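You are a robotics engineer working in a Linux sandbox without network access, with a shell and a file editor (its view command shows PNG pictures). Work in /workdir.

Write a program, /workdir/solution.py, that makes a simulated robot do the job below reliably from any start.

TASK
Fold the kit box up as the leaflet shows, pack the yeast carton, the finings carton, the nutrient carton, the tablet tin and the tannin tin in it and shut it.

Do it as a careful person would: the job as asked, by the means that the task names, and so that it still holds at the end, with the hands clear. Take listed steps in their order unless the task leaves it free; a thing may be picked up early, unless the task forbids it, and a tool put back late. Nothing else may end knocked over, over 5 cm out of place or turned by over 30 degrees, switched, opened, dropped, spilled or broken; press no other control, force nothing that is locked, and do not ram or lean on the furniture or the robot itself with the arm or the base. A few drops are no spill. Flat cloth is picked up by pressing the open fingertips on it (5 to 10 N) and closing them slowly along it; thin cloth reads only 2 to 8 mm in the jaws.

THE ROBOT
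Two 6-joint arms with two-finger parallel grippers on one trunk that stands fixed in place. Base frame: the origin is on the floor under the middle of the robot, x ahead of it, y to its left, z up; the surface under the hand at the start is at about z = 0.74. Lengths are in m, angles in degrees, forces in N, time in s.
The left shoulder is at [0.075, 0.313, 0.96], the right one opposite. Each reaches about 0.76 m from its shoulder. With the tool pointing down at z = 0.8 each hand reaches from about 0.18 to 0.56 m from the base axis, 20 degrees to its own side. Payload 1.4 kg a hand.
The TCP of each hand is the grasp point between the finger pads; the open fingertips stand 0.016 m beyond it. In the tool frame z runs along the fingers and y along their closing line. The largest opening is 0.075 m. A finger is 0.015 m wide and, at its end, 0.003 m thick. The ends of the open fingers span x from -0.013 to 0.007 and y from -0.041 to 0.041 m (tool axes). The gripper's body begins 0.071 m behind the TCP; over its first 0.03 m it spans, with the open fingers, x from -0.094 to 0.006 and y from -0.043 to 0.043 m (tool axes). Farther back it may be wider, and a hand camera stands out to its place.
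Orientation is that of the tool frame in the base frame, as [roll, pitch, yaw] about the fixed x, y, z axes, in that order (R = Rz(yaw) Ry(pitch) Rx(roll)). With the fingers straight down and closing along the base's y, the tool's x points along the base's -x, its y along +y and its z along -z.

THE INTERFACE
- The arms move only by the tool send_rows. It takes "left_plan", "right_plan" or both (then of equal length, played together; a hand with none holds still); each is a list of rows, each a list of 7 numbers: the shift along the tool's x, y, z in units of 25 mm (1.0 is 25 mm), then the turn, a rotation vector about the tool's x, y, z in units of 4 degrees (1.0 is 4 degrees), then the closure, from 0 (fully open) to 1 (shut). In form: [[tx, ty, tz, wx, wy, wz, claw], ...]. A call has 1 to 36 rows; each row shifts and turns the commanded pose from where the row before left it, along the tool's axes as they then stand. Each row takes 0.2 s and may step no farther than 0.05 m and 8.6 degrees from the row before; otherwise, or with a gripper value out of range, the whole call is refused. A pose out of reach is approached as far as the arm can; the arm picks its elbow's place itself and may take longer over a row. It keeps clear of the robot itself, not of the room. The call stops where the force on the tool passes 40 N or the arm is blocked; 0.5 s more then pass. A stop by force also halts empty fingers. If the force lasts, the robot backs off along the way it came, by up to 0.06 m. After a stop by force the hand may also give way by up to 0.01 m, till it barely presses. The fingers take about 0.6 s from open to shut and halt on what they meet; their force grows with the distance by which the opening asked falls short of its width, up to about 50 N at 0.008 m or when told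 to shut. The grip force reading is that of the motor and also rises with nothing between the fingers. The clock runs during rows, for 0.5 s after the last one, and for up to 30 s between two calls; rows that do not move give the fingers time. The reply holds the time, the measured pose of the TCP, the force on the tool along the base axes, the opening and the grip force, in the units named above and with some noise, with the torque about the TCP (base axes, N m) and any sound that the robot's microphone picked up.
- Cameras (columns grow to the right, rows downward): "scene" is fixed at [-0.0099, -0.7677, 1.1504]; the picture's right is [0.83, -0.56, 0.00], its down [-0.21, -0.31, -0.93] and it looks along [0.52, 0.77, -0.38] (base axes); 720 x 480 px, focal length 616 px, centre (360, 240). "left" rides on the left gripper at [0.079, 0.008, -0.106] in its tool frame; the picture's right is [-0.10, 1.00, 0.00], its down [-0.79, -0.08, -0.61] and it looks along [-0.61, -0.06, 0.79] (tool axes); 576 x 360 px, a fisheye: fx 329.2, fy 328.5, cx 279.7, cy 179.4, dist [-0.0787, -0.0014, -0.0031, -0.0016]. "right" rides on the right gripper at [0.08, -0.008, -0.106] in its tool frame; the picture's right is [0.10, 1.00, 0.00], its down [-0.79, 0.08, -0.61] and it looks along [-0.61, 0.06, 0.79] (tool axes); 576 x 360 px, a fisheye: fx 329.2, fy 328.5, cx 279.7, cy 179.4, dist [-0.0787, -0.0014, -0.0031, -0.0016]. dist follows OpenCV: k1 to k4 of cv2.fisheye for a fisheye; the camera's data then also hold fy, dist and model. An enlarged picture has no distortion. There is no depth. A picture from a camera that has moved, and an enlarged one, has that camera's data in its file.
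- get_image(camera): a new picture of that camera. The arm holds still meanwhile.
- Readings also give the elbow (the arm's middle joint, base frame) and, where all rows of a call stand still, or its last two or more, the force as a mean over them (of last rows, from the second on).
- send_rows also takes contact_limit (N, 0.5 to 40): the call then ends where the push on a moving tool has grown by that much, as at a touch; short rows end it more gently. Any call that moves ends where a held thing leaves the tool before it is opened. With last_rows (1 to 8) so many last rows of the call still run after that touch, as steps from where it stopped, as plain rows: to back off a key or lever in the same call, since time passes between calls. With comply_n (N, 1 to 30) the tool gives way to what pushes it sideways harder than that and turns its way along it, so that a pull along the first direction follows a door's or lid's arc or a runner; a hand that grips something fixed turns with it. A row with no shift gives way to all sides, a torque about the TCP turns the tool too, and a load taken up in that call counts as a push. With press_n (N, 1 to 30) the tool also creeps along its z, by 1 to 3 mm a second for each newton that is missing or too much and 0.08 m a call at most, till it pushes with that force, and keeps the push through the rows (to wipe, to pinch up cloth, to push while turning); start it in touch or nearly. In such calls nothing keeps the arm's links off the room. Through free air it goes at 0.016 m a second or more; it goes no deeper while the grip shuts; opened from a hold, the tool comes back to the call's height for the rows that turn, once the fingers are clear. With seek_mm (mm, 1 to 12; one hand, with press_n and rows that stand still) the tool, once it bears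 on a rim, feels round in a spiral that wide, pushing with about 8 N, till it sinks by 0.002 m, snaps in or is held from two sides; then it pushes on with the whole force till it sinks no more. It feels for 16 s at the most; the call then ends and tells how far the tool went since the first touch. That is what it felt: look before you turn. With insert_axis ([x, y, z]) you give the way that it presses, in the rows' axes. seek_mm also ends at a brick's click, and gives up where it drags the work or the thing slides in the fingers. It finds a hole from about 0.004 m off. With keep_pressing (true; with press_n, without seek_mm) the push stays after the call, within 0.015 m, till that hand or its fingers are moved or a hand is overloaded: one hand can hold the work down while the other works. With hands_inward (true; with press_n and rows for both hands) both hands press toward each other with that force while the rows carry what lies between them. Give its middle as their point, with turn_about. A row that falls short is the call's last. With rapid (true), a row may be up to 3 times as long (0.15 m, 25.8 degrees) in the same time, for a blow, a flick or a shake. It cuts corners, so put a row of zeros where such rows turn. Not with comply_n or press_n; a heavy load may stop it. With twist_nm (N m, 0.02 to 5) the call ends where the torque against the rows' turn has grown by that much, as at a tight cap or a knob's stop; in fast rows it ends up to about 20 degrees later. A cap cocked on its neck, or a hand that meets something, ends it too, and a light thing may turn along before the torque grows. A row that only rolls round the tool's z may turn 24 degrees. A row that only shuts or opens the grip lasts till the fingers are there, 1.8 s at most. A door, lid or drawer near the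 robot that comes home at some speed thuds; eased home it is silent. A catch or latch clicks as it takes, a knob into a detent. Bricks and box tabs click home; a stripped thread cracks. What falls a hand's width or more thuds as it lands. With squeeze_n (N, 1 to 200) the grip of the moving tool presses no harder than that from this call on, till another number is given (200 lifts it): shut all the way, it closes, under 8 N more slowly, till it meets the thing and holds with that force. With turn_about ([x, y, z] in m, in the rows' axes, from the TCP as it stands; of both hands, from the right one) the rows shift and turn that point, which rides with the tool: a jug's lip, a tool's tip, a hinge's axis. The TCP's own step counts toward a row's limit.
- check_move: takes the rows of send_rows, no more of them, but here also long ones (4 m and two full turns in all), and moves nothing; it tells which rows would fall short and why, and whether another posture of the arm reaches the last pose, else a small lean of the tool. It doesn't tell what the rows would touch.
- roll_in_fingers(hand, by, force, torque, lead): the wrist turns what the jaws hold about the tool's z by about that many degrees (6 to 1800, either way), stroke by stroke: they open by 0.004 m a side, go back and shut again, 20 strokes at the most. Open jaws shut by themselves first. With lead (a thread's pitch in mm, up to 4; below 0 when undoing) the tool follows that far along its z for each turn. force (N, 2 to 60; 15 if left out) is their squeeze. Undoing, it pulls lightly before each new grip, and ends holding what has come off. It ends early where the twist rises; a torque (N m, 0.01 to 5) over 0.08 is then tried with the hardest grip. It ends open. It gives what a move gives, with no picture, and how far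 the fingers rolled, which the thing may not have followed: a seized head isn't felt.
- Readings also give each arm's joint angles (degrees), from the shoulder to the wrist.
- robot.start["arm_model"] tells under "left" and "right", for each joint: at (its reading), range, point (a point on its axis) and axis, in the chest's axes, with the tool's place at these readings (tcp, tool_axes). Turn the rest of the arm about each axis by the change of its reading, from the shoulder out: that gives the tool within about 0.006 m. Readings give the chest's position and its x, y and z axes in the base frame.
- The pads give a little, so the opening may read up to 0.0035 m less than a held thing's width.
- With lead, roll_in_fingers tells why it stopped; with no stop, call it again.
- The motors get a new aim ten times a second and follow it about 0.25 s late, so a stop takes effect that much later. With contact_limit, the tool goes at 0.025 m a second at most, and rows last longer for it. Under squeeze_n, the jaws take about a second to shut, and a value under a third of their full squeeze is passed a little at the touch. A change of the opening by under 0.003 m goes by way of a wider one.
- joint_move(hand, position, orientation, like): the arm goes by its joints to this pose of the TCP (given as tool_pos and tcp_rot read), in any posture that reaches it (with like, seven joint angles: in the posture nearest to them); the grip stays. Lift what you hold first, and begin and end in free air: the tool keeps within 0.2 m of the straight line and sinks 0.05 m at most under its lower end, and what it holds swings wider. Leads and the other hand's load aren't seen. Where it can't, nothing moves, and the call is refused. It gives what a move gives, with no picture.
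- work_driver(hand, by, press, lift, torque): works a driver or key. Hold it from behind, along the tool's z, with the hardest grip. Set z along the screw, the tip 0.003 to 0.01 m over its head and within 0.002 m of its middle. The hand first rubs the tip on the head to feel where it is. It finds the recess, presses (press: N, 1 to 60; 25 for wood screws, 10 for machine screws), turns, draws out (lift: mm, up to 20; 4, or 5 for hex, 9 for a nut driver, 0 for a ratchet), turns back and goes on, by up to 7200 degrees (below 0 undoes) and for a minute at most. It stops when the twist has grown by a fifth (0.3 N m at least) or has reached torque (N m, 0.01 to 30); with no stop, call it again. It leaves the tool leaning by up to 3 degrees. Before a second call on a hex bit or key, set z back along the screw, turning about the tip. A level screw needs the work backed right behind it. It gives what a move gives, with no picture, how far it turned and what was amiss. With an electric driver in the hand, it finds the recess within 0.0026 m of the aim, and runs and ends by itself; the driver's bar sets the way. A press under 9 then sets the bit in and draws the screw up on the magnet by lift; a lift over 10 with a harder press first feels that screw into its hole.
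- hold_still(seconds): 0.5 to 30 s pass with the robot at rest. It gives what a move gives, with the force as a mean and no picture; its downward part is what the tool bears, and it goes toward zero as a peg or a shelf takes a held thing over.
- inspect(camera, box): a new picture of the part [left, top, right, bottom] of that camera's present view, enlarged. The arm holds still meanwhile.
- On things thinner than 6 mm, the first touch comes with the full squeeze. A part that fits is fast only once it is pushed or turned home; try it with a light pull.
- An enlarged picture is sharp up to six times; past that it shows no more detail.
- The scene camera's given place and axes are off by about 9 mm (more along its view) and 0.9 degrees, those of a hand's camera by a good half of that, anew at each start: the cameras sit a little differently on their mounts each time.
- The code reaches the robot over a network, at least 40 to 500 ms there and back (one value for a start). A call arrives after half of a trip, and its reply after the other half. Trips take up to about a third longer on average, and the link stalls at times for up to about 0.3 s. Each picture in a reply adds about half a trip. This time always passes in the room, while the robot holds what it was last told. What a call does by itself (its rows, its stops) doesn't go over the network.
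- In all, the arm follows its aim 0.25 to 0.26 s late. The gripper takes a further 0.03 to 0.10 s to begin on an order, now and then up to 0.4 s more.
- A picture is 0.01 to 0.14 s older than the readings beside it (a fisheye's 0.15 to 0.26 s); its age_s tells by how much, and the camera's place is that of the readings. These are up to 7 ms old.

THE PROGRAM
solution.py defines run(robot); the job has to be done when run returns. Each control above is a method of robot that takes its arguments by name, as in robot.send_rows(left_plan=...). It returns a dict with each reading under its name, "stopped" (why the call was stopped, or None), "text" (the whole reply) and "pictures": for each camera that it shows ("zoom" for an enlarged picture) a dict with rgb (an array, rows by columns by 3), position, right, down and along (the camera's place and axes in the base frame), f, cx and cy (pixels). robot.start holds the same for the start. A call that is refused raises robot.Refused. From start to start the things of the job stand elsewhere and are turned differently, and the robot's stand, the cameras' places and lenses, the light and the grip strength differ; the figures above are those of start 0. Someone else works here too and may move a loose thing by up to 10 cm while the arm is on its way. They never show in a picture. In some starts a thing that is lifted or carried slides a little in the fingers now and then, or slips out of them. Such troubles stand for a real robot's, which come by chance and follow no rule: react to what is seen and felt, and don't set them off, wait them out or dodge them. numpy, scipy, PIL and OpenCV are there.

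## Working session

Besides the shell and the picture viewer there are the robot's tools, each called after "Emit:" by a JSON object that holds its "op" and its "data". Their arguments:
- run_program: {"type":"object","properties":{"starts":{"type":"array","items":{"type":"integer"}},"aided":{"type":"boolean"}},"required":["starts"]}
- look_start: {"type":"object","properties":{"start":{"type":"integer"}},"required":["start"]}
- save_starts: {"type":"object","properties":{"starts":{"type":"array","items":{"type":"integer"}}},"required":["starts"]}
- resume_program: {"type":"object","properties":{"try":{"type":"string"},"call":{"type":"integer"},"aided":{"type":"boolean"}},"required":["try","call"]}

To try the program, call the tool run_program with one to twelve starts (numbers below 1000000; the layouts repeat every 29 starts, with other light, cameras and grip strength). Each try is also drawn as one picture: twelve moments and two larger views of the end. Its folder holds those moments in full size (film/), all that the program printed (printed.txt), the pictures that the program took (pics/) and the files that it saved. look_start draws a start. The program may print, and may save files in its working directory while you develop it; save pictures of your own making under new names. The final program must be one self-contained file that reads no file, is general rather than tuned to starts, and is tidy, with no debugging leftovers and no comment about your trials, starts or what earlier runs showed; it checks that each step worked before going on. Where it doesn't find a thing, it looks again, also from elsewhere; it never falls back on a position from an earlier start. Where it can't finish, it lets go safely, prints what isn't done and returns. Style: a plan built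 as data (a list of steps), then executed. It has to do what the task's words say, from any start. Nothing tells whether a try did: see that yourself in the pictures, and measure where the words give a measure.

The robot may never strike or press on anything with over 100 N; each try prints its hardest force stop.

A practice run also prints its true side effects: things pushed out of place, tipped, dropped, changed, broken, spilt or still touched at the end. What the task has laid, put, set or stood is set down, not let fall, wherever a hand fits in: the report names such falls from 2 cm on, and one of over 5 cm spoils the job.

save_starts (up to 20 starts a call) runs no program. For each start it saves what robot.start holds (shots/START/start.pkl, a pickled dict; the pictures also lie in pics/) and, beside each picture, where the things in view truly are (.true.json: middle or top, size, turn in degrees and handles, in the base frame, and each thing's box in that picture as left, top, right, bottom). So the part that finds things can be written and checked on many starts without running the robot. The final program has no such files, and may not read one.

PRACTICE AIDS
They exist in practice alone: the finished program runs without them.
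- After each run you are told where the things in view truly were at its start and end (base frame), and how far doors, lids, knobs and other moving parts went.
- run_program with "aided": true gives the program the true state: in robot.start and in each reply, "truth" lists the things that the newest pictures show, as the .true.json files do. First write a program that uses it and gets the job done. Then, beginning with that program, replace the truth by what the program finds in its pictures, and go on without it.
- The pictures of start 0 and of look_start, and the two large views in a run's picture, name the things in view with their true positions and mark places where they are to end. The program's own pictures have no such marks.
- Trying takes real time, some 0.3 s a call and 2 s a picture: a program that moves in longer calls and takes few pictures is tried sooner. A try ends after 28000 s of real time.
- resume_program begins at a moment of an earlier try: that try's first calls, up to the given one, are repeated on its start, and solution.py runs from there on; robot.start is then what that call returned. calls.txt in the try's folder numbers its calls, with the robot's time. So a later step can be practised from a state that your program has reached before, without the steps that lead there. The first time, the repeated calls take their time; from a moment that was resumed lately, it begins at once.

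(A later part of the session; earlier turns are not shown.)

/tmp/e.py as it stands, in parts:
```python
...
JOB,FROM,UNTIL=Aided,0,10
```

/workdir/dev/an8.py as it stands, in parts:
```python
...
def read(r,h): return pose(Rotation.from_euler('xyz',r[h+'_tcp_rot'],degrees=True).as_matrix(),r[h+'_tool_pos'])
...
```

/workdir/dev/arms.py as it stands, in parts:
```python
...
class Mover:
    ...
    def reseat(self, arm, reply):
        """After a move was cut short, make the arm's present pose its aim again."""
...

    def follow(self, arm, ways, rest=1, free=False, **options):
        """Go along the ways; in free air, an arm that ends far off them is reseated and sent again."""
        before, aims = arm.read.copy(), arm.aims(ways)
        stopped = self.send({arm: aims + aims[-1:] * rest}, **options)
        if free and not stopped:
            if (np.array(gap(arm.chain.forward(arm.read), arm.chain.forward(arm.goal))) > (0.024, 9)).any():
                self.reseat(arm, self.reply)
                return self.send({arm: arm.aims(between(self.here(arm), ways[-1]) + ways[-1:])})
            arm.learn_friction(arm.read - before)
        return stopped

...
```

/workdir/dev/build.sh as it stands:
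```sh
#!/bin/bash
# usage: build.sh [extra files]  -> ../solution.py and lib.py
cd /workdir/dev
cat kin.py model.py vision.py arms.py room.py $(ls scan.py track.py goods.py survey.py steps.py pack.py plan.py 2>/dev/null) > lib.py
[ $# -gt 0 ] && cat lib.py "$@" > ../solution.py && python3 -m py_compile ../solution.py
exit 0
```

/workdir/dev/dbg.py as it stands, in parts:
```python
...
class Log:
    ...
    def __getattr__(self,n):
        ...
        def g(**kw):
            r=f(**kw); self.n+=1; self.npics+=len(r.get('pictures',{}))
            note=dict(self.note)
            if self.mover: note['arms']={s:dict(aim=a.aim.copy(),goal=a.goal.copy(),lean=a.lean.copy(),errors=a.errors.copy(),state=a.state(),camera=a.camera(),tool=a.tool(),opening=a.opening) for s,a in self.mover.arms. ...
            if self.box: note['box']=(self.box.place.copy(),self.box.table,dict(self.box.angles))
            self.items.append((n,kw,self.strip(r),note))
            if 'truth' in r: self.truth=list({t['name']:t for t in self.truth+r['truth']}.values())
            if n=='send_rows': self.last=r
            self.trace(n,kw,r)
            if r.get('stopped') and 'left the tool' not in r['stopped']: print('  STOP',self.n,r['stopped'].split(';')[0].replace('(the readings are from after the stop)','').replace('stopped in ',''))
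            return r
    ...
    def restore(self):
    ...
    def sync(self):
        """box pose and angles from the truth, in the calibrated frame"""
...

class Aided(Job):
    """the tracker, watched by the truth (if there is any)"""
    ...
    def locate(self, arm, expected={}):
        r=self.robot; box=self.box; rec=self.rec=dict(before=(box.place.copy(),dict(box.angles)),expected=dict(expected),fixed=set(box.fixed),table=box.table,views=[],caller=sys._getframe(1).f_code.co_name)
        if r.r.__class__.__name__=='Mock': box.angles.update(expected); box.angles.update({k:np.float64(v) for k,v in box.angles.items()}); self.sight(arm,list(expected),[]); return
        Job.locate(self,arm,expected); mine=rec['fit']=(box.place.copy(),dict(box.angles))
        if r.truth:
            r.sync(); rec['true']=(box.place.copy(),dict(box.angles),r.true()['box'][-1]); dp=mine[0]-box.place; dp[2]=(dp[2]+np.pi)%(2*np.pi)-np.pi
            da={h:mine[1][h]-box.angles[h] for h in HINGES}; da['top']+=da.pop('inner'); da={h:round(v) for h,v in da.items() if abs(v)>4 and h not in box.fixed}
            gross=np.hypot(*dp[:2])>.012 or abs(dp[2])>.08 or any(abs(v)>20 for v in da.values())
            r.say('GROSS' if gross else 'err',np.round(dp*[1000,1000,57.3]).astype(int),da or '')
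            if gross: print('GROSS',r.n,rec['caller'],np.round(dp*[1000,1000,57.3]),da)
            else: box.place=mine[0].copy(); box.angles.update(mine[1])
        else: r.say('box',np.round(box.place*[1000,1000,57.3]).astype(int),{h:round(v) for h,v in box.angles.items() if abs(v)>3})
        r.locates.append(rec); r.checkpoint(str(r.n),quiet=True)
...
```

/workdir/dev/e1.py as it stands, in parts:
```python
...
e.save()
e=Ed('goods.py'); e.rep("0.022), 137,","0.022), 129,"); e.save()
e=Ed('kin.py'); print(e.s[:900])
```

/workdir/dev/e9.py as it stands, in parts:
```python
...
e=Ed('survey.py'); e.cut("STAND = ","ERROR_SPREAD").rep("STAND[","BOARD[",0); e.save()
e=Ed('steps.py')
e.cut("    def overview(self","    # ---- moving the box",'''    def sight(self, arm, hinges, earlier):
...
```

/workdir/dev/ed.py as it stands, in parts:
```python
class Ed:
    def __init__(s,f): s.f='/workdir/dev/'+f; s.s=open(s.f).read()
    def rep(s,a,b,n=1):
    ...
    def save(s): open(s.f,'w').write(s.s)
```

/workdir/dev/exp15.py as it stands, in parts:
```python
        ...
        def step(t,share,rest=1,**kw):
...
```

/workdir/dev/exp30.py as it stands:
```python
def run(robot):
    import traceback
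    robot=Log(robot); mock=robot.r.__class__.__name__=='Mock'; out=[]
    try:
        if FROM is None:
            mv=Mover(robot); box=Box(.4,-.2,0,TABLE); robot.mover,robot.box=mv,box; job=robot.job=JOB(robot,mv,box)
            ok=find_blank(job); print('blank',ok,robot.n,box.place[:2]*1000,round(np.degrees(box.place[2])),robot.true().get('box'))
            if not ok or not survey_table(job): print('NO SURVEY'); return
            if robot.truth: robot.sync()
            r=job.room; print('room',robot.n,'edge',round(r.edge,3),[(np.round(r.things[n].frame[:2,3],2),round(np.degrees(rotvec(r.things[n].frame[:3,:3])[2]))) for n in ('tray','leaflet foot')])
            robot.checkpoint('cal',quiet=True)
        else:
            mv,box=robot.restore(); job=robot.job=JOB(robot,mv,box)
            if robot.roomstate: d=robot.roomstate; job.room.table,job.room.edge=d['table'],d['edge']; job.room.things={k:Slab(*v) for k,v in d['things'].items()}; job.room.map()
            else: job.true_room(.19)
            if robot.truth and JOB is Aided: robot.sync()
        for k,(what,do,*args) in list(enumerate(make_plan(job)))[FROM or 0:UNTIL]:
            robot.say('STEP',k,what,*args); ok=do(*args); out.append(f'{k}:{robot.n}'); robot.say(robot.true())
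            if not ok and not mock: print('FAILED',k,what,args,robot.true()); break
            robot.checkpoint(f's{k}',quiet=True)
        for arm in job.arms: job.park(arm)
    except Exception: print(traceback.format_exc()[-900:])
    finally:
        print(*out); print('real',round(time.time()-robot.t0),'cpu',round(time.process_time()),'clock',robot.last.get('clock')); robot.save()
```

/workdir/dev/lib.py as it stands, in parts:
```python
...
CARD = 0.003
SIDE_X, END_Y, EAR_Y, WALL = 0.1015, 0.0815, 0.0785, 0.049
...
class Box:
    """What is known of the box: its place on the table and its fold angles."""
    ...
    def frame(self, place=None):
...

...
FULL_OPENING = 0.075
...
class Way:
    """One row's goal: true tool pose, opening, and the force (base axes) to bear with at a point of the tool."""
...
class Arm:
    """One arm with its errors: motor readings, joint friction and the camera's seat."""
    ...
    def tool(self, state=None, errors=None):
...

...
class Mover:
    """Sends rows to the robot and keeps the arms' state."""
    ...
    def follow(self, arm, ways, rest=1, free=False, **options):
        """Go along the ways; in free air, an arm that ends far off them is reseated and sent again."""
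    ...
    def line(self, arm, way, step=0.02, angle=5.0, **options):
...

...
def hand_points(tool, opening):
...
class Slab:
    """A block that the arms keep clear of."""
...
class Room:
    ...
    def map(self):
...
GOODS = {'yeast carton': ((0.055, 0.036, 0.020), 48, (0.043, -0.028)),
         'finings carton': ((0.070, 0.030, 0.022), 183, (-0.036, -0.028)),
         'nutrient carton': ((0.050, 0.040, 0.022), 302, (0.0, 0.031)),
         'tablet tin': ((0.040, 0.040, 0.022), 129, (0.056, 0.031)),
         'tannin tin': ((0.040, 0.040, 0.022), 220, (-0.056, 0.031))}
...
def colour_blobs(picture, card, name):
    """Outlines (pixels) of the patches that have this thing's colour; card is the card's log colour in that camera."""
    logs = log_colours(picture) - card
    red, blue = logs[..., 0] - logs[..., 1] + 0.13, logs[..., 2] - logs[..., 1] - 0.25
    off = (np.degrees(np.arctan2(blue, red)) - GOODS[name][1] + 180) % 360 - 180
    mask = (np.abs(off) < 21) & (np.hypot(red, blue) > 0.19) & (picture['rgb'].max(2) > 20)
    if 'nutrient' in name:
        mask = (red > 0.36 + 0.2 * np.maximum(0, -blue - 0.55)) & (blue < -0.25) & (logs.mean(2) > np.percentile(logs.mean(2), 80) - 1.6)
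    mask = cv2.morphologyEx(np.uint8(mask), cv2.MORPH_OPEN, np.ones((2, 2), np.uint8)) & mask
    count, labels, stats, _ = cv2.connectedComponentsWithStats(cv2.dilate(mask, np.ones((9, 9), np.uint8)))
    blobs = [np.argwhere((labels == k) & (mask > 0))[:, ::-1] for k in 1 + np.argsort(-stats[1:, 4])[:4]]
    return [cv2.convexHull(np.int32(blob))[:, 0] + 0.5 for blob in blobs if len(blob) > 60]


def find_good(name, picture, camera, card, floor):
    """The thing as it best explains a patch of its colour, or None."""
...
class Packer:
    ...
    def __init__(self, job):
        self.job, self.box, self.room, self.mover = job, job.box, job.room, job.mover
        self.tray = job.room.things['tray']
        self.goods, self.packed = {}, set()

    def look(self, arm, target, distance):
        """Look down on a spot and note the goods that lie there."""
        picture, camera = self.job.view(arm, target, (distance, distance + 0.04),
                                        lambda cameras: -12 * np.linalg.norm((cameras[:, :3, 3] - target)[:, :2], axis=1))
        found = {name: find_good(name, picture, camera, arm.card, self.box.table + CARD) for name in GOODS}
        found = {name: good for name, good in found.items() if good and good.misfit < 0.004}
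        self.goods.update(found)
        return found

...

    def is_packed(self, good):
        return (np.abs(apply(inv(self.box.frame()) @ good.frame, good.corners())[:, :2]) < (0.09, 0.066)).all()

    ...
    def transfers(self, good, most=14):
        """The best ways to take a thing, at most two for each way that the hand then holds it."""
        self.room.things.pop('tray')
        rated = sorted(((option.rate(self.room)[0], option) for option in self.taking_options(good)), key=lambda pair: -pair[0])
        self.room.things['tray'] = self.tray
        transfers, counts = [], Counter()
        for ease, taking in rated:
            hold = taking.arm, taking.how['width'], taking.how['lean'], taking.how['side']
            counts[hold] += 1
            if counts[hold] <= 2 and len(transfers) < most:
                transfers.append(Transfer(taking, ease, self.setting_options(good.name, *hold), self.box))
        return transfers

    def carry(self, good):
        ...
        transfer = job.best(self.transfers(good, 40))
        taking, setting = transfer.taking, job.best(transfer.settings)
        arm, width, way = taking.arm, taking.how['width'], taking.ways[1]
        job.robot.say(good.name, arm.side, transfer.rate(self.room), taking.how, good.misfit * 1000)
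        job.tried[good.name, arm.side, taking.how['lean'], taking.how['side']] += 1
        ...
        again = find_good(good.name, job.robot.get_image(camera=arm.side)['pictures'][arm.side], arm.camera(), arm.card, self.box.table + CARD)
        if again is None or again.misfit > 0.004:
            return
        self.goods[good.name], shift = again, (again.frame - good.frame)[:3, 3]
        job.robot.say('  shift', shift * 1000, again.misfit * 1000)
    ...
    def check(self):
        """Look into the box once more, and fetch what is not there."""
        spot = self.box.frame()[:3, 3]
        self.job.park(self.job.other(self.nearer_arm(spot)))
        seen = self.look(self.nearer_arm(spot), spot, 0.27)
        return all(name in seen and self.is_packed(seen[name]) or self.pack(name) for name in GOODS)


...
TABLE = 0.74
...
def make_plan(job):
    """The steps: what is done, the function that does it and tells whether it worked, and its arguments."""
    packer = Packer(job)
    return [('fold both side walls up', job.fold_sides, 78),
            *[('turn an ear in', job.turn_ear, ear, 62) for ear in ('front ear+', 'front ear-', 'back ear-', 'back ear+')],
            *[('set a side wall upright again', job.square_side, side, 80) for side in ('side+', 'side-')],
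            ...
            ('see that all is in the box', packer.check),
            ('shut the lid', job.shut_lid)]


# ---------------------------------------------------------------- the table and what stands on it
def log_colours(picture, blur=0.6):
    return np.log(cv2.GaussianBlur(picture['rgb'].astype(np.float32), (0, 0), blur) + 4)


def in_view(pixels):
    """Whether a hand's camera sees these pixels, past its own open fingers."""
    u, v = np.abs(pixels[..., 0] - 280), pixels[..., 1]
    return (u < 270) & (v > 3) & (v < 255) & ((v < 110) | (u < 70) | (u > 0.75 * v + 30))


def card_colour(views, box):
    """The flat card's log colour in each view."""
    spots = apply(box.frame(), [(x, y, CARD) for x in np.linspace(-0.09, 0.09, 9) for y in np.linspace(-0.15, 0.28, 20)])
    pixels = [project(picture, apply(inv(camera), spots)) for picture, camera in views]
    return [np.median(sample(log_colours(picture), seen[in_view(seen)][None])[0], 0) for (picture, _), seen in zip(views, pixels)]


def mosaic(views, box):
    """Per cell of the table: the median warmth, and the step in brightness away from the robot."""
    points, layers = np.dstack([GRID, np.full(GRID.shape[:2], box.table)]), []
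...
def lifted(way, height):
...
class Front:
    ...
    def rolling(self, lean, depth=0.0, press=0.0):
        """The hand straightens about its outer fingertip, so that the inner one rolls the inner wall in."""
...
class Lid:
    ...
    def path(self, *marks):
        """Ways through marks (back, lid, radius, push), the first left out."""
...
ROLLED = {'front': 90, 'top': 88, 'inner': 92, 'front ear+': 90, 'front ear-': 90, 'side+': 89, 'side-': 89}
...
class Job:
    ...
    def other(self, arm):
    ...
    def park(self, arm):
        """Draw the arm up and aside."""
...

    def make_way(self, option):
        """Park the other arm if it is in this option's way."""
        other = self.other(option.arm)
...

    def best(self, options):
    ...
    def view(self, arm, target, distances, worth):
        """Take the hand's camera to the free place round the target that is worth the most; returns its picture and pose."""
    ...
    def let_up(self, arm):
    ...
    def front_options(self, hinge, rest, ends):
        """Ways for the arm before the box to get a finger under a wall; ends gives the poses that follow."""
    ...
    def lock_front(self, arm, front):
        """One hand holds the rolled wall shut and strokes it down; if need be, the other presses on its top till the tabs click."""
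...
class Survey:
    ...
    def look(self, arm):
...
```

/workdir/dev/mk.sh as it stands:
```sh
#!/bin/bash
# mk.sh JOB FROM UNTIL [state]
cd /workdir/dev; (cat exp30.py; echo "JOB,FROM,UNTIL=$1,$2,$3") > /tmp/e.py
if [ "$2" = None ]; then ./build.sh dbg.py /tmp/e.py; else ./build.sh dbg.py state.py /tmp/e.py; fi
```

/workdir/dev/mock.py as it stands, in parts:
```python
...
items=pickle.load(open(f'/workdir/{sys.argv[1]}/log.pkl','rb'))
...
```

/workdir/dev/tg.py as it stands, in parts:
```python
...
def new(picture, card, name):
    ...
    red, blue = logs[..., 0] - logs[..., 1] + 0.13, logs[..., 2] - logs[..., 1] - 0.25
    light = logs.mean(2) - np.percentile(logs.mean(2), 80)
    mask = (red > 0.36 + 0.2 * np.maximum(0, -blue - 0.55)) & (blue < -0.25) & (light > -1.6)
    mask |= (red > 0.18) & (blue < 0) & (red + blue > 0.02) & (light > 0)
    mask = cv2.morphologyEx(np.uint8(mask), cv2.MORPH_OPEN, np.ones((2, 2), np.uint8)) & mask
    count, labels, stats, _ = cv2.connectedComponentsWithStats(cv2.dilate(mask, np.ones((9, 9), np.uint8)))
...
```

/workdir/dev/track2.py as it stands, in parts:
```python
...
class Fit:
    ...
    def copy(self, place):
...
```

```bash
cd /workdir/dev; cp pack.py pack_v17.py; cp steps.py steps_v17.py; cat > /tmp/p3.py <<'E'
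import sys; sys.path.insert(0,'/workdir/dev')
from ed import Ed
e=Ed('goods.py')
e.rep("""        mask = (red > 0.36 + 0.2 * np.maximum(0, -blue - 0.55)) & (blue < -0.25) & (logs.mean(2) > np.percentile(logs.mean(2), 80) - 1.6)
""","""        light = logs.mean(2) - np.percentile(logs.mean(2), 80)
        gloss = (red > 0.18) & (blue < 0) & (red + blue > 0.02) & (light > 0)
        mask = (red > 0.36 + 0.2 * np.maximum(0, -blue - 0.55)) & (blue < -0.25) & (light > -1.6) | gloss
""")
e.save()
e=Ed('pack.py')
e.rep("""        self.tray = job.room.things['tray']
""","")
s=open('pack.py').read()
a=s.index("    def look(self, arm, target, distance):"); b=s.index("    def is_packed(self, good):")
e.rep(s[a:b],'''    def look(self, spot, earlier):
        """Look down on a spot, from elsewhere than the earlier camera places, and note the goods that lie there."""
        def worth(cameras):
            apart = [np.linalg.norm(cameras[:, :3, 3] - place, axis=1) for place in earlier] + [np.full(len(cameras), 0.1)]
            return 30 * np.min(apart, 0) - 12 * np.linalg.norm((cameras[:, :3, 3] - spot)[:, :2], axis=1)
        arm = self.nearer_arm(spot)
        self.job.park(self.job.other(arm))
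        picture, camera = self.job.view(arm, spot, (0.27, 0.31), worth)
        earlier.append(camera[:3, 3])
        found = {name: find_good(name, picture, camera, arm.card, self.box.table + CARD) for name in GOODS}
        found = {name: good for name, good in found.items() if good and good.misfit < (0.0065 if self.is_packed(good) else 0.004)}
        self.goods.update(found)
        return found

    def nearer_arm(self, point):
        return self.job.left if point[1] > -0.05 else self.job.right

    def find(self, name):
        """Look where the thing was last seen, then on the tray, in the box and all over the table."""
        spots, earlier = [self.goods.pop(name).frame[:3, 3]] * 2 if name in self.goods else [], []
        spots += [self.room.things['tray'].frame[:3, 3]] * 2 + [self.box.frame()[:3, 3]] * 2
        spots += sorted((np.array([x, y, self.box.table]) for x in (0.3, 0.5) for y in (-0.35, -0.1, 0.15, 0.38)),
                        key=lambda spot: np.linalg.norm(spot - spots[0]))
        return next((self.goods[name] for spot in spots if name in self.look(spot, earlier)), None)

''')
e.rep("""        self.room.things.pop('tray')
""","""        tray = self.room.things.pop('tray')
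""")
e.rep("self.room.things['tray'] = self.tray","self.room.things['tray'] = tray")
e.rep("""        if again is None or again.misfit > 0.004:
            return
""","""        if again is None or again.misfit > 0.004 and np.linalg.norm((again.frame - good.frame)[:3, 3]) > 0.012:
            return
        again = good if again.misfit > 0.004 else again
""")
e.rep("""        spot = self.box.frame()[:3, 3]
        self.job.park(self.job.other(self.nearer_arm(spot)))
        seen = self.look(self.nearer_arm(spot), spot, 0.27)
""","""        seen = self.look(self.box.frame()[:3, 3], [])
""")
e.save()
e=Ed('steps.py')
e.rep('''    def make_way(self, option):
''','''    def withdraw(self):
        """Set down and let go of what the hands hold, and draw both arms clear."""
        for arm in self.arms:
            here = Way(arm.tool(), arm.asked)
            height = hand_points(here.tool, arm.opening)[:, 2].min() - self.box.table
            if arm.opening > arm.asked + 0.025:
                self.mover.line(arm, lifted(here, 0.006 - height), 0.008, contact_limit=10)
            if arm.opening > arm.asked + 0.002:
                self.mover.follow(arm, [Way(arm.tool(), min(arm.opening + 0.015, FULL_OPENING))], rest=4)
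            if arm.tool()[2, 3] < self.box.table + 0.09:
                self.let_up(arm)
        for arm in self.arms:
            self.park(arm)

    def make_way(self, option):
''')
e.save()
e=Ed('plan.py')
e.rep("""    return [('fold both side walls up', job.fold_sides, 78),
""","""    return [('find the flat blank', find_blank, job),
            ('calibrate the arms and map the table', survey_table, job),
            ('fold both side walls up', job.fold_sides, 78),
""")
e.rep("""            ('shut the lid', job.shut_lid)]
""","""            ('shut the lid', job.shut_lid)]


def perform(job, do, *arguments):
    \"\"\"Do a step; if the robot refuses a move in it, draw back and try once more.\"\"\"
    for _ in range(2):
        try:
            return do(*arguments)
        except job.robot.Refused as refusal:
            print('A move was refused:', refusal)
            job.mover.start_afresh()
            job.withdraw()
    return False


def run(robot):
    job = Job(robot, Mover(robot), Box(0.4, -0.2, 0.0, TABLE))
    plan = make_plan(job)
    while plan and perform(job, *plan[0][1:]):
        plan.pop(0)
    job.withdraw()
    print('Not done: ' + '; '.join(step[0] for step in plan) if plan else 'The box is folded, packed and shut.')
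""")
e.save()
E
python3 /tmp/p3.py; cat ed.py; grep -n "Refused" *.py | grep -v "_v\|exp\|lib.py\|^e[0-9]\|^t[0-9]" | head; grep -h -i "refus" ../runs/08*/printed.txt ../runs/07*/printed.txt | cut -c1-200 | sort | uniq -c | sort -rn | head
```

```text
class Ed:
    def __init__(s,f): s.f='/workdir/dev/'+f; s.s=open(s.f).read()
    def rep(s,a,b,n=1):
        assert s.s.count(a)==n or (n==0 and a in s.s),(a,s.s.count(a)); s.s=s.s.replace(a,b); return s
    def cut(s,a,b,new=''):
        i=s.s.index(a); j=s.s.index(b,i) if b else len(s.s); s.s=s.s[:i]+new+s.s[j:]; return s
    def save(s): open(s.f,'w').write(s.s)
arms.py:234:            except self.robot.Refused:
dbg.py:8:        self.r=robot; self.start=robot.start; self.Refused=robot.Refused; self.items=[]; self.note={}; self.extra={}; self.mover=None; self.box=None; self.shown={}; self.job=None; self.locates=[]; self.npics=0; self.t0=time.time()
mock.py:13:    class Refused(Exception): pass
plan.py:71:        except job.robot.Refused as refusal:
     14 refused it found no way there; nothing moved
```

```bash
cd /workdir/dev; cat > /tmp/p4.py <<'E'
import sys; sys.path.insert(0,'/workdir/dev')
from ed import Ed
e=Ed('arms.py')
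e.rep('''    def follow(self, arm, ways, rest=1''','''    def start_afresh(self):
        for arm in self.arms.values():
            self.reseat(arm, {**self.reply, 'stopped': None})

    def follow(self, arm, ways, rest=1''')
e.save()
e=Ed('plan.py')
e.rep('''    """Do a step; if the robot refuses a move in it, draw back and try once more."""''','''    """Do a step; if it breaks off, as when the robot refuses a move, draw back and try once more."""''')
e.rep('''        except job.robot.Refused as refusal:
            print('A move was refused:', refusal)
''','''        except (job.robot.Refused, ArithmeticError, LookupError, ValueError) as trouble:
            print('A step broke off:', trouble)
''')
e.save()
e=Ed('exp30.py')
e.rep("list(enumerate(make_plan(job)))[FROM or 0:UNTIL]","list(enumerate(make_plan(job)[2:]))[FROM or 0:UNTIL]")
e.rep("        for arm in job.arms: job.park(arm)\n","        job.withdraw()\n")
e.rep("ok=do(*args); out.append(f'{k}:{robot.n}')","ok=do(*args); out.append(f'{k}:{robot.n}')")
e.save()
e=Ed('dbg.py')
e.rep("            r=f(**kw); self.n+=1;","            if time.time()-self.t0>3250: raise RuntimeError('REAL TIME CAP')\n            r=f(**kw); self.n+=1;")
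e.rep("""            if gross: print('GROSS',r.n,rec['caller'],np.round(dp*[1000,1000,57.3]),da)
            else: box.place=mine[0].copy(); box.angles.update(mine[1])
""","""            if gross: print('GROSS',r.n,rec['caller'],np.round(dp*[1000,1000,57.3]),da)
            box.place=mine[0].copy(); box.angles.update(mine[1])
""")
e.save()
E
python3 /tmp/p4.py; ./build.sh; cat dry1.py; cat mock.py; cat exp40.py; cat ck.sh
```

```text
def run(robot):
    import traceback
    global find_good
    robot=Log(robot); mv,box=robot.restore(); job=robot.job=Aided(robot,mv,box)
    if not hasattr(box,'fixed'): box.fixed={'inner'}
    box.fixed={'inner','front','top','front ear+','front ear-'}
    d=robot.roomstate; job.room.table,job.room.edge=d['table'],d['edge']; job.room.things={k:Slab(*v) for k,v in d['things'].items()}; job.room.map()
    T={t['name']:t for t in robot.truth}; print([k for k in T if 'kit box' not in k])
    def fg(name,*a):
        t=T[name]; return Good(name,pose(rot([0,0,np.radians(t['yaw'])]),[t['centre'][0],t['centre'][1],.743]),np.array(GOODS[name][0]),0.001)
    find_good=fg
    p=Packer(job)
    def go(n,f):
        t=time.process_time()
        try: print(n,f(),robot.n,round(time.process_time()-t,1))
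        except Exception: print(n,traceback.format_exc()[-1200:])
    go('find',lambda:p.find('yeast carton') is not None)
    g=p.goods['yeast carton']
    go('transfers',lambda:[round(float(t.rate(job.room)[0]),2) for t in p.transfers(g,10)])
    go('arrange',lambda:job.arrange([p.transfers(g, 24)] + [p.transfers(other, 8) + [Later] for other in p.goods.values() if other is not g]))
    go('carry',lambda:p.carry(g))
    go('pack',lambda:p.pack('tablet tin'))
    job.hold_down0=job.hold_down; job.hold_down=lambda *a,**k:(job.hold_down0(*a,**k),True)[1]
    go('lower',lambda:job.lower_lid())
    lid=job.best(job.pushing_options(Lid.shutting)).how['lid']; box.angles.update(back=90,lid=60)
    go('tuck',lambda:job.tuck_flap(lid))
    box.angles.update(back=88,lid=88,flap=90)
    go('press',lambda:job.press_lid().side)
    go('shut',lambda:job.shut_lid())
"""dry run of ../solution.py against a kinematic mock: mock.py runs/xxx call"""
import sys,pickle,os,runpy,copy,numpy as np
from scipy.spatial.transform import Rotation as R
items=pickle.load(open(f'/workdir/{sys.argv[1]}/log.pkl','rb'))
idx=int(sys.argv[2]) if len(sys.argv)>2 else len(items)-1
st={}
first=int(open(f'/workdir/{sys.argv[1]}/trace.txt').read().replace('#','\n#').split('\n')[0].split()[0] if 0 else [l for l in open(f'/workdir/{sys.argv[1]}/trace.txt') if l[0]!='#'][0].split()[0]) if os.path.exists(f'/workdir/{sys.argv[1]}/trace.txt') else 1
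idx-=first-1
for it in items[:idx+1]: st.update({k:v for k,v in it[2].items() if k!='pictures'})
pics=copy.deepcopy(items[0][2]['pictures'])
for c,p in pics.items(): p['rgb']=np.full((480,720,3) if c=='scene' else (360,576,3),100,np.uint8)
class Mock:
    class Refused(Exception): pass
    start={**st,'pictures':pics}; n=0
    def send_rows(s,left_plan=None,right_plan=None,**kw):
        for side,plan in (('left',left_plan),('right',right_plan)):
            if not plan: continue
            assert len(plan)<=36
            p=np.array(st[side+'_tool_pos'],float); r=R.from_euler('xyz',st[side+'_tcp_rot'],degrees=True)
            for row in plan:
                assert np.linalg.norm(row[:3])<=2 and np.linalg.norm(row[3:6])*4<=8.6,row
                p=p+r.apply(np.array(row[:3])*.025); r=r*R.from_rotvec(np.array(row[3:6])*4,degrees=True)
            st[side+'_tool_pos']=list(p); st[side+'_tcp_rot']=list(r.as_euler('xyz',degrees=True)); st[side+'_opening']=.075*(1-plan[-1][6])
        s.n+=1; side='left' if left_plan else 'right'
        stop={0:f'stopped in row 1 ({side} hand): the held thing left the tool; the commanded pose is now the measured one',20:f'stopped in row 1 ({side} hand): the arm was blocked; the commanded pose is now the measured one'}.get(s.n%41) if os.environ.get('STOPS') else None
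        return {**st,'stopped':stop,'text':'','pictures':{}}
    def get_image(s,camera): return {**st,'stopped':None,'text':'','pictures':{camera:pics[camera]}}
    def inspect(s,camera,box): return {**st,'stopped':None,'text':'','pictures':{'zoom':pics[camera]}}
    def hold_still(s,**k): return {**st,'stopped':None,'text':'','pictures':{}}
    joint_move=hold_still
os.makedirs('/tmp/mock',exist_ok=True); os.chdir('/tmp/mock'); os.system('rm -f trace.txt')
m=Mock(); runpy.run_path('/workdir/solution.py')['run'](m); print('mock calls',m.n)
class T(Aided):
    def locate(self,arm,expected={}):
        if 'front' in expected and expected['front']>40: raise SystemExit
        Aided.locate(self,arm,expected)
def run(robot):
    import traceback
    robot=Log(robot)
    try:
        mv,box=robot.restore(); job=robot.job=T(robot,mv,box)
        d=robot.roomstate; job.room.table,job.room.edge=d['table'],d['edge']; job.room.things={k:Slab(*v) for k,v in d['things'].items()}; job.room.map()
        if robot.truth: robot.sync()
        if robot.r.__class__.__name__=='Mock':
            job.straddle=lambda a,f:(Job.straddle(job,a,f),True)[1]
        print(job.roll_front(),robot.true())
    except SystemExit: print(robot.true(),mv.clicks)
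    except Exception: print(traceback.format_exc()[-900:])
    finally: robot.save()
#!/bin/bash
# ck.sh runs/xxx name : embed that checkpoint as state.py
python3 -c "
import zlib,base64,pickle
b=open('/workdir/$1/ck_$2.pkl','rb').read(); print('resume at call',pickle.loads(b)['n'])
open('/workdir/dev/state.py','w').write('STATE=%r\n'%base64.b64encode(zlib.compress(b)))"
```

```bash
cd /workdir/dev; ls ../runs/075_start21/ck_s*.pkl | tr '\n' ' '; cat > exp41.py <<'E'
def run(robot):
    import traceback
    robot=Log(robot)
    mv,box=robot.restore(); job=robot.job=Aided(robot,mv,box)
    d=robot.roomstate; job.room.table,job.room.edge=d['table'],d['edge']; job.room.things={k:Slab(*v) for k,v in d['things'].items()}; job.room.map()
    robot.sync()
    def go(n,f):
        t=time.process_time()
        try: print(n,f(),robot.n,round(time.process_time()-t,1))
        except Exception: print(n,traceback.format_exc()[-1200:])
    w=job.best(job.front_options(-END_Y, 25, lambda front: [front.rolling(30)])); arm,front=w.arm,w.how['front']
    box.angles.update(ROLLED)
    take=Arm.take
    def tk(a,r):
        take(a,r)
        if a is arm: a.opening=0.011
    Arm.take=tk; arm.opening=.011
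    go('lock',lambda:job.lock_front(arm,front))
    go('withdraw',job.withdraw)
    go('afresh',mv.start_afresh)
E
./ck.sh runs/075_start20 337; ./build.sh dbg.py state.py exp41.py; STOPS=1 python3 mock.py runs/075_start20 337 | tail; n=$(./ck.sh runs/075_start21 s15|awk '{print $4}'); sed -i "s/job.arrange(\[p.transfers(g, 24)\] + \[p.transfers(other, 8) + \[Later\] for other in p.goods.values() if other is not g\])/job.arrange(p.transfers(g, 24),*[p.transfers(other, 8) + [Later] for other in p.goods.values() if other is not g])/; s/    job.hold_down0=/    go('check',p.check)\n    job.hold_down0=/" dry1.py; ./build.sh dbg.py state.py dry1.py; timeout 200 python3 mock.py runs/075_start21 $n | tail -14
```

```text
../runs/075_start21/ck_s0.pkl ../runs/075_start21/ck_s1.pkl ../runs/075_start21/ck_s10.pkl ../runs/075_start21/ck_s11.pkl ../runs/075_start21/ck_s12.pkl ../runs/075_start21/ck_s13.pkl ../runs/075_start21/ck_s14.pkl ../runs/075_start21/ck_s15.pkl ../runs/075_start21/ck_s16.pkl ../runs/075_start21/ck_s17.pkl ../runs/075_start21/ck_s18.pkl ../runs/075_start21/ck_s19.pkl ../runs/075_start21/ck_s2.pkl ../runs/075_start21/ck_s20.pkl ../runs/075_start21/ck_s3.pkl ../runs/075_start21/ck_s4.pkl ../runs/075_start21/ck_s5.pkl ../runs/075_start21/ck_s6.pkl ../runs/075_start21/ck_s7.pkl ../runs/075_start21/ck_s8.pkl ../runs/075_start21/ck_s9.pkl resume at call 337
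  STOP 357 row 1 (right hand): the arm was blocked
lock False 377 0.6
withdraw None 383 0.2
afresh None 385 0.0
mock calls 46
```

```bash
cd /workdir/dev; tail -5 /tmp/mock/trace.txt | cut -c1-200; grep -c . /tmp/mock/trace.txt; grep "STEP" ../runs/075_start21/trace.txt | tail -9; sed -i "s/go('pack',lambda:p.pack('tablet tin'))/p.pack=lambda n:True/; s/    job.hold_down0=/    return\n    job.hold_down0=/" dry1.py; n=$(./ck.sh runs/075_start21 s13|awk '{print $4}'); ./build.sh dbg.py state.py dry1.py; timeout 60 python3 -u mock.py runs/075_start21 $n | tail -14
```

```text
1028 view get_image
1029 play R(24,509,205) m(0,0,5) z(-0,0) F(0,0,0) o75.0 g0
1030 play R(5,166,206) m(-7,-4,3) z(6,-21) F(0,0,0) o75.0 g0
1031 play R(9,169,140) m(-3,-2,-2) z(7,-21) F(0,0,0) o75.0 g0
1032 view get_image
224
# STEP 12 fold the tuck flap in flap 50
# STEP 13 raise the back wall and the lid
# STEP 14 pack the yeast carton yeast carton
# STEP 15 pack the finings carton finings carton
# STEP 16 pack the nutrient carton nutrient carton
# STEP 17 pack the tablet tin tablet tin
# STEP 18 pack the tannin tin tannin tin
# STEP 19 see that all is in the box
# STEP 20 shut the lid
['yeast carton', 'finings carton', 'nutrient carton', 'tablet tin', 'tannin tin', 'goods tray']
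find True 793 0.4
transfers [0.04, 0.02, -0.01, -0.23, -0.23, -0.03, -0.1, -0.68, -0.68, -0.1] 793 0.3
arrange None 793 20.9
carry None 802 0.7
check True 804 0.2
mock calls 16
```

```bash
cd /workdir/dev; ./mk.sh Aided None None; python3 -m pyflakes ../solution.py 2>/dev/null | head
```

```text
(no output)
```

Emit:
{"op": "run_program", "data": {"starts": [29,32,39,53,34,37,41,42,43,45,47,52], "aided": true}}

```text
start 29: the program ran to its end; ended at 2386 s after 903 calls; force stops 0; side effects: none; picture: runs/083_start29/film.png
truly, at the start (base frame, m): kit box middle [0.34, -0.196, 0.741], turned 10.0 degrees; yeast carton middle [0.448, 0.194, 0.754], turned 77.0 degrees; kit box inside top [0.339, -0.195, 0.743], turned 10.0 degrees; finings carton middle [0.528, 0.218, 0.755], turned 77.0 degrees; nutrient carton middle [0.588, 0.16, 0.755], turned 77.0 degrees; tablet tin middle [0.47, 0.285, 0.755], turned 77.0 degrees; tannin tin middle [0.61, 0.251, 0.755], turned 77.0 degrees; kit box back wall middle [0.322, -0.092, 0.741], turned to -0.0 degrees (shut 90.0, open 0.0); kit box lid middle [0.305, 0.008, 0.741], turned to 0.0 degrees (shut 90.0, open 0.0); kit box right back ear middle [0.446, -0.071, 0.741], turned to 0.0 degrees (shut 90.0, open 0.0); kit box left back ear middle [0.198, -0.113, 0.741], turned to 0.0 degrees (shut 90.0, open 0.0); kit box right lid wing middle [0.418, 0.031, 0.741], turned to 0.0 degrees (shut 90.0, open 0.0); kit box left lid wing middle [0.19, -0.009, 0.741], turned to 0.0 degrees (shut 90.0, open 0.0); goods tray middle [0.528, 0.218, 0.746], turned 77.0 degrees; kit box right side middle [0.464, -0.175, 0.741], turned to 0.0 degrees (shut 90.0, open 0.0); kit box lid flap middle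 [0.289, 0.103, 0.741], turned to 0.0 degrees (shut 90.0, open 0.0)
truly, at the end (base frame, m): kit box middle [0.315, -0.11, 0.741], turned 15.0 degrees; kit box inside top [0.315, -0.109, 0.743], turned 15.0 degrees; nutrient carton middle [0.305, -0.079, 0.754], turned -165.0 degrees; tannin tin middle [0.255, -0.092, 0.754], turned -150.0 degrees; kit box left front ear middle [0.265, -0.204, 0.766], turned to 89.6 degrees (shut 90.0, open 0.0); kit box wall top middle [0.335, -0.186, 0.791], turned to 86.1 degrees (shut 90.0, open 0.0); kit box front wall middle [0.336, -0.189, 0.766], turned to 89.4 degrees (shut 90.0, open 0.0); kit box inner wall middle [0.334, -0.183, 0.767], turned to 93.1 degrees (shut 90.0, open 0.0); kit box lid flap middle [0.333, -0.178, 0.764], turned to 84.9 degrees (shut 90.0, open 0.0); kit box right front ear middle [0.404, -0.168, 0.765], turned to 89.6 degrees (shut 90.0, open 0.0); goods tray middle [0.528, 0.218, 0.746], turned 77.0 degrees; kit box left side middle [0.217, -0.136, 0.766], turned to 89.7 degrees (shut 90.0, open 0.0); kit box left lid wing middle [0.221, -0.13, 0.768], turned to 92.6 degrees (shut 90.0, open 0.0); kit box lid middle [0.314, -0.103, 0.787], turned to 94.9 degrees (shut 90.0, open 0.0)
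truly, parts that move: kit box back wall turns from 90 (shut) to 0 (open) degrees: -0 at the start, -0.7 to 90.7 on the way, 87.6 at the end; kit box lid turns from 90 (shut) to 0 (open) degrees: 0 at the start, -2.6 to 94.9 on the way, 94.9 at the end; kit box right back ear turns from 90 (shut) to 0 (open) degrees: 0 at the start, -10.7 to 172 on the way, 89.5 at the end; kit box left back ear turns from 90 (shut) to 0 (open) degrees: 0 at the start, -7 to 172 on the way, 89.9 at the end; kit box right lid wing turns from 90 (shut) to 0 (open) degrees: 0 at the start, 0 to 163.7 on the way, 92.5 at the end; kit box left lid wing turns from 90 (shut) to 0 (open) degrees: 0 at the start, 0 to 166.2 on the way, 92.6 at the end; kit box right side turns from 90 (shut) to 0 (open) degrees: 0 at the start, 0 to 141.2 on the way, 91.3 at the end; kit box lid flap turns from 90 (shut) to 0 (open) degrees: 0 at the start, 0 to 113 on the way, 84.9 at the end
blank True 3 [ 336. -194.] 12 (340, -196, 741, 10.0, 0)
room 58 edge 0.155 [(array([0.5, 0.2]), -14), (array([ 0.5, -0.2]), -13)]
0:152 1:167 2:197 3:211 4:240 5:250 6:271 7:313 8:382 9:444 10:459 11:486 12:536 13:608 14:645 15:705 16:745 17:765 18:789 19:812 20:837 21:845 22:902
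real 2339 cpu 189 clock 2385.7

start 32: the program ran to its end; ended at 3075 s after 1096 calls; force stops 1, the hardest at 40 N; side effects: none; picture: runs/083_start32/film.png
truly, at the start (base frame, m): kit box middle [0.391, -0.334, 0.741], turned 8.0 degrees; yeast carton middle [0.524, 0.106, 0.754], turned -174.0 degrees; kit box inside top [0.391, -0.333, 0.743], turned 8.0 degrees; finings carton middle [0.475, 0.173, 0.755], turned -174.0 degrees; nutrient carton middle [0.509, 0.25, 0.755], turned -174.0 degrees; tablet tin middle [0.431, 0.096, 0.755], turned -174.0 degrees; tannin tin middle [0.415, 0.239, 0.755], turned -174.0 degrees; kit box left lid wing middle [0.247, -0.142, 0.741], turned to 0.0 degrees (shut 90.0, open 0.0); kit box lid middle [0.362, -0.129, 0.741], turned to 0.0 degrees (shut 90.0, open 0.0); kit box lid flap middle [0.349, -0.034, 0.741], turned to 0.0 degrees (shut 90.0, open 0.0); kit box back wall middle [0.376, -0.229, 0.741], turned to -0.0 degrees (shut 90.0, open 0.0); kit box left back ear middle [0.252, -0.247, 0.741], turned to 0.0 degrees (shut 90.0, open 0.0); kit box right lid wing middle [0.476, -0.11, 0.741], turned to 0.0 degrees (shut 90.0, open 0.0); kit box right back ear middle [0.501, -0.212, 0.741], turned to 0.0 degrees (shut 90.0, open 0.0); kit box left side middle [0.266, -0.352, 0.741], turned to 0.0 degrees (shut 90.0, open 0.0); kit box right side middle [0.516, -0.317, 0.741], turned to 0.0 degrees (shut 90.0, open 0.0)
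truly, at the end (base frame, m): kit box middle [0.368, -0.163, 0.741], turned -10.0 degrees; yeast carton middle [0.404, -0.203, 0.753], turned 170.0 degrees; kit box inside top [0.368, -0.161, 0.743], turned -10.0 degrees; finings carton middle [0.328, -0.19, 0.754], turned 169.0 degrees; nutrient carton middle [0.375, -0.136, 0.754], turned 169.0 degrees; tablet tin middle [0.424, -0.148, 0.754], turned -118.0 degrees; tannin tin middle [0.317, -0.126, 0.754], turned 151.0 degrees; kit box wall top middle [0.354, -0.24, 0.79], turned to 94.8 degrees (shut 90.0, open 0.0); kit box front wall middle [0.353, -0.244, 0.766], turned to 89.5 degrees (shut 90.0, open 0.0); kit box inner wall middle [0.354, -0.237, 0.766], turned to 84.4 degrees (shut 90.0, open 0.0); kit box lid flap middle [0.355, -0.232, 0.764], turned to 84.7 degrees (shut 90.0, open 0.0); goods tray middle [0.473, 0.215, 0.746], turned 175.0 degrees; kit box lid middle [0.369, -0.156, 0.787], turned to 94.9 degrees (shut 90.0, open 0.0); kit box left side middle [0.268, -0.145, 0.766], turned to 89.8 degrees (shut 90.0, open 0.0); kit box left lid wing middle [0.275, -0.141, 0.768], turned to 94.9 degrees (shut 90.0, open 0.0); kit box right side middle [0.468, -0.182, 0.766], turned to 90.6 degrees (shut 90.0, open 0.0)
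truly, parts that move: kit box left lid wing turns from 90 (shut) to 0 (open) degrees: 0 at the start, 0 to 168.9 on the way, 94.9 at the end; kit box lid turns from 90 (shut) to 0 (open) degrees: 0 at the start, -0.1 to 94.9 on the way, 94.9 at the end; kit box lid flap turns from 90 (shut) to 0 (open) degrees: 0 at the start, 0 to 112.9 on the way, 84.7 at the end; kit box back wall turns from 90 (shut) to 0 (open) degrees: -0 at the start, -1.1 to 90.7 on the way, 87.6 at the end; kit box left back ear turns from 90 (shut) to 0 (open) degrees: 0 at the start, -19.8 to 172 on the way, 89.4 at the end; kit box right lid wing turns from 90 (shut) to 0 (open) degrees: 0 at the start, 0 to 162.5 on the way, 91.2 at the end; kit box right back ear turns from 90 (shut) to 0 (open) degrees: 0 at the start, -5.4 to 172 on the way, 95 at the end; kit box left side turns from 90 (shut) to 0 (open) degrees: 0 at the start, 0 to 144.7 on the way, 89.8 at the end
blank True 3 [ 402. -332.] 12 (391, -334, 741, 8.0, 0)
room 58 edge 0.16 [(array([0.5, 0.2]), 6), (array([ 0.6, -0.2]), -5)]
GROSS 387 roll_front [0. 6. 1.] {'front': -12, 'top': 37}
GROSS 410 roll_front [-0. -0. -0.] {'front': -36, 'top': 32}
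GROSS 430 pull_front [-0. -0. -0.] {'front': -37, 'top': 33}
GROSS 446 arrange [-0.  1.  0.] {'front': -37, 'top': 36, 'front ear-': 5}
  STOP 675 row 5 (right hand): the arm was blocked (hand on something outside)
  STOP 676 row 9 (right hand): the arm was blocked
  STOP 678 row 2 (right hand): the force on the tool passed its limit at 40 N 
  STOP 701 row 7 (right hand): the arm was blocked (hand on something outside)
  STOP 702 row 11 (right hand): the arm was blocked (hand on something outside)
GROSS 1093 shut_lid [ 1.  2. -0.] {'back': 4, 'lid': -5, 'flap': 17, 'wing+': -30, 'back ear-': -15, 'wing-': 6}
0:156 1:183 2:198 3:226 4:254 5:264 6:286 7:315 8:354 9:513 10:537 11:643 12:722 13:780 14:821 15:869 16:909 17:944 18:967 19:989 20:1012 21:1017 22:1093
real 3064 cpu 287 clock 3074.8

start 39: the program ran to its end; ended at 2330 s after 1149 calls; force stops 0; side effects: none; picture: runs/083_start39/film.png
truly, at the start (base frame, m): kit box middle [0.277, -0.329, 0.741], turned 4.0 degrees; yeast carton middle [0.431, 0.064, 0.754], turned 167.0 degrees; kit box inside top [0.277, -0.327, 0.743], turned 4.0 degrees; finings carton middle [0.406, 0.144, 0.755], turned 167.0 degrees; nutrient carton middle [0.463, 0.205, 0.755], turned 167.0 degrees; tablet tin middle [0.339, 0.085, 0.755], turned 167.0 degrees; tannin tin middle [0.371, 0.226, 0.755], turned 167.0 degrees; kit box lid middle [0.264, -0.122, 0.741], turned to 0.0 degrees (shut 90.0, open 0.0); kit box right lid wing middle [0.38, -0.112, 0.741], turned to 0.0 degrees (shut 90.0, open 0.0); kit box back wall middle [0.271, -0.223, 0.741], turned to -0.0 degrees (shut 90.0, open 0.0); kit box lid flap middle [0.258, -0.026, 0.741], turned to 0.0 degrees (shut 90.0, open 0.0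); kit box right back ear middle [0.396, -0.216, 0.741], turned to 0.0 degrees (shut 90.0, open 0.0); kit box left lid wing middle [0.148, -0.126, 0.741], turned to 0.0 degrees (shut 90.0, open 0.0); kit box left back ear middle [0.145, -0.232, 0.741], turned to 0.0 degrees (shut 90.0, open 0.0); kit box right side middle [0.403, -0.321, 0.741], turned to 0.0 degrees (shut 90.0, open 0.0); kit box left side middle [0.151, -0.337, 0.741], turned to 0.0 degrees (shut 90.0, open 0.0)
truly, at the end (base frame, m): kit box middle [0.32, -0.292, 0.742], turned -6.0 degrees; yeast carton middle [0.431, 0.066, 0.754], turned 167.0 degrees; kit box inside top [0.32, -0.29, 0.743], turned -6.0 degrees; finings carton middle [0.406, 0.146, 0.755], turned 167.0 degrees; nutrient carton middle [0.463, 0.207, 0.755], turned 167.0 degrees; tablet tin middle [0.34, 0.087, 0.755], turned 167.0 degrees; tannin tin middle [0.371, 0.227, 0.755], turned 167.0 degrees; kit box wall top middle [0.308, -0.404, 0.784], turned to 33.8 degrees (shut 90.0, open 0.0); kit box inner wall middle [0.311, -0.381, 0.795], turned to 74.4 degrees (shut 90.0, open 0.0); kit box front wall middle [0.31, -0.388, 0.761], turned to 52.1 degrees (shut 90.0, open 0.0); kit box left front ear middle [0.236, -0.366, 0.769], turned to 82.1 degrees (shut 90.0, open 0.0); kit box right front ear middle [0.387, -0.382, 0.769], turned to 81.9 degrees (shut 90.0, open 0.0); kit box left side middle [0.216, -0.282, 0.766], turned to 83.1 degrees (shut 90.0, open 0.0); kit box right side middle [0.424, -0.303, 0.766], turned to 82.9 degrees (shut 90.0, open 0.0); kit box left back ear middle [0.25, -0.196, 0.769], turned to 68.4 degrees (shut 90.0, open 0.0); kit box right back ear middle [0.406, -0.214, 0.769], turned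 to 73.4 degrees (shut 90.0, open 0.0)
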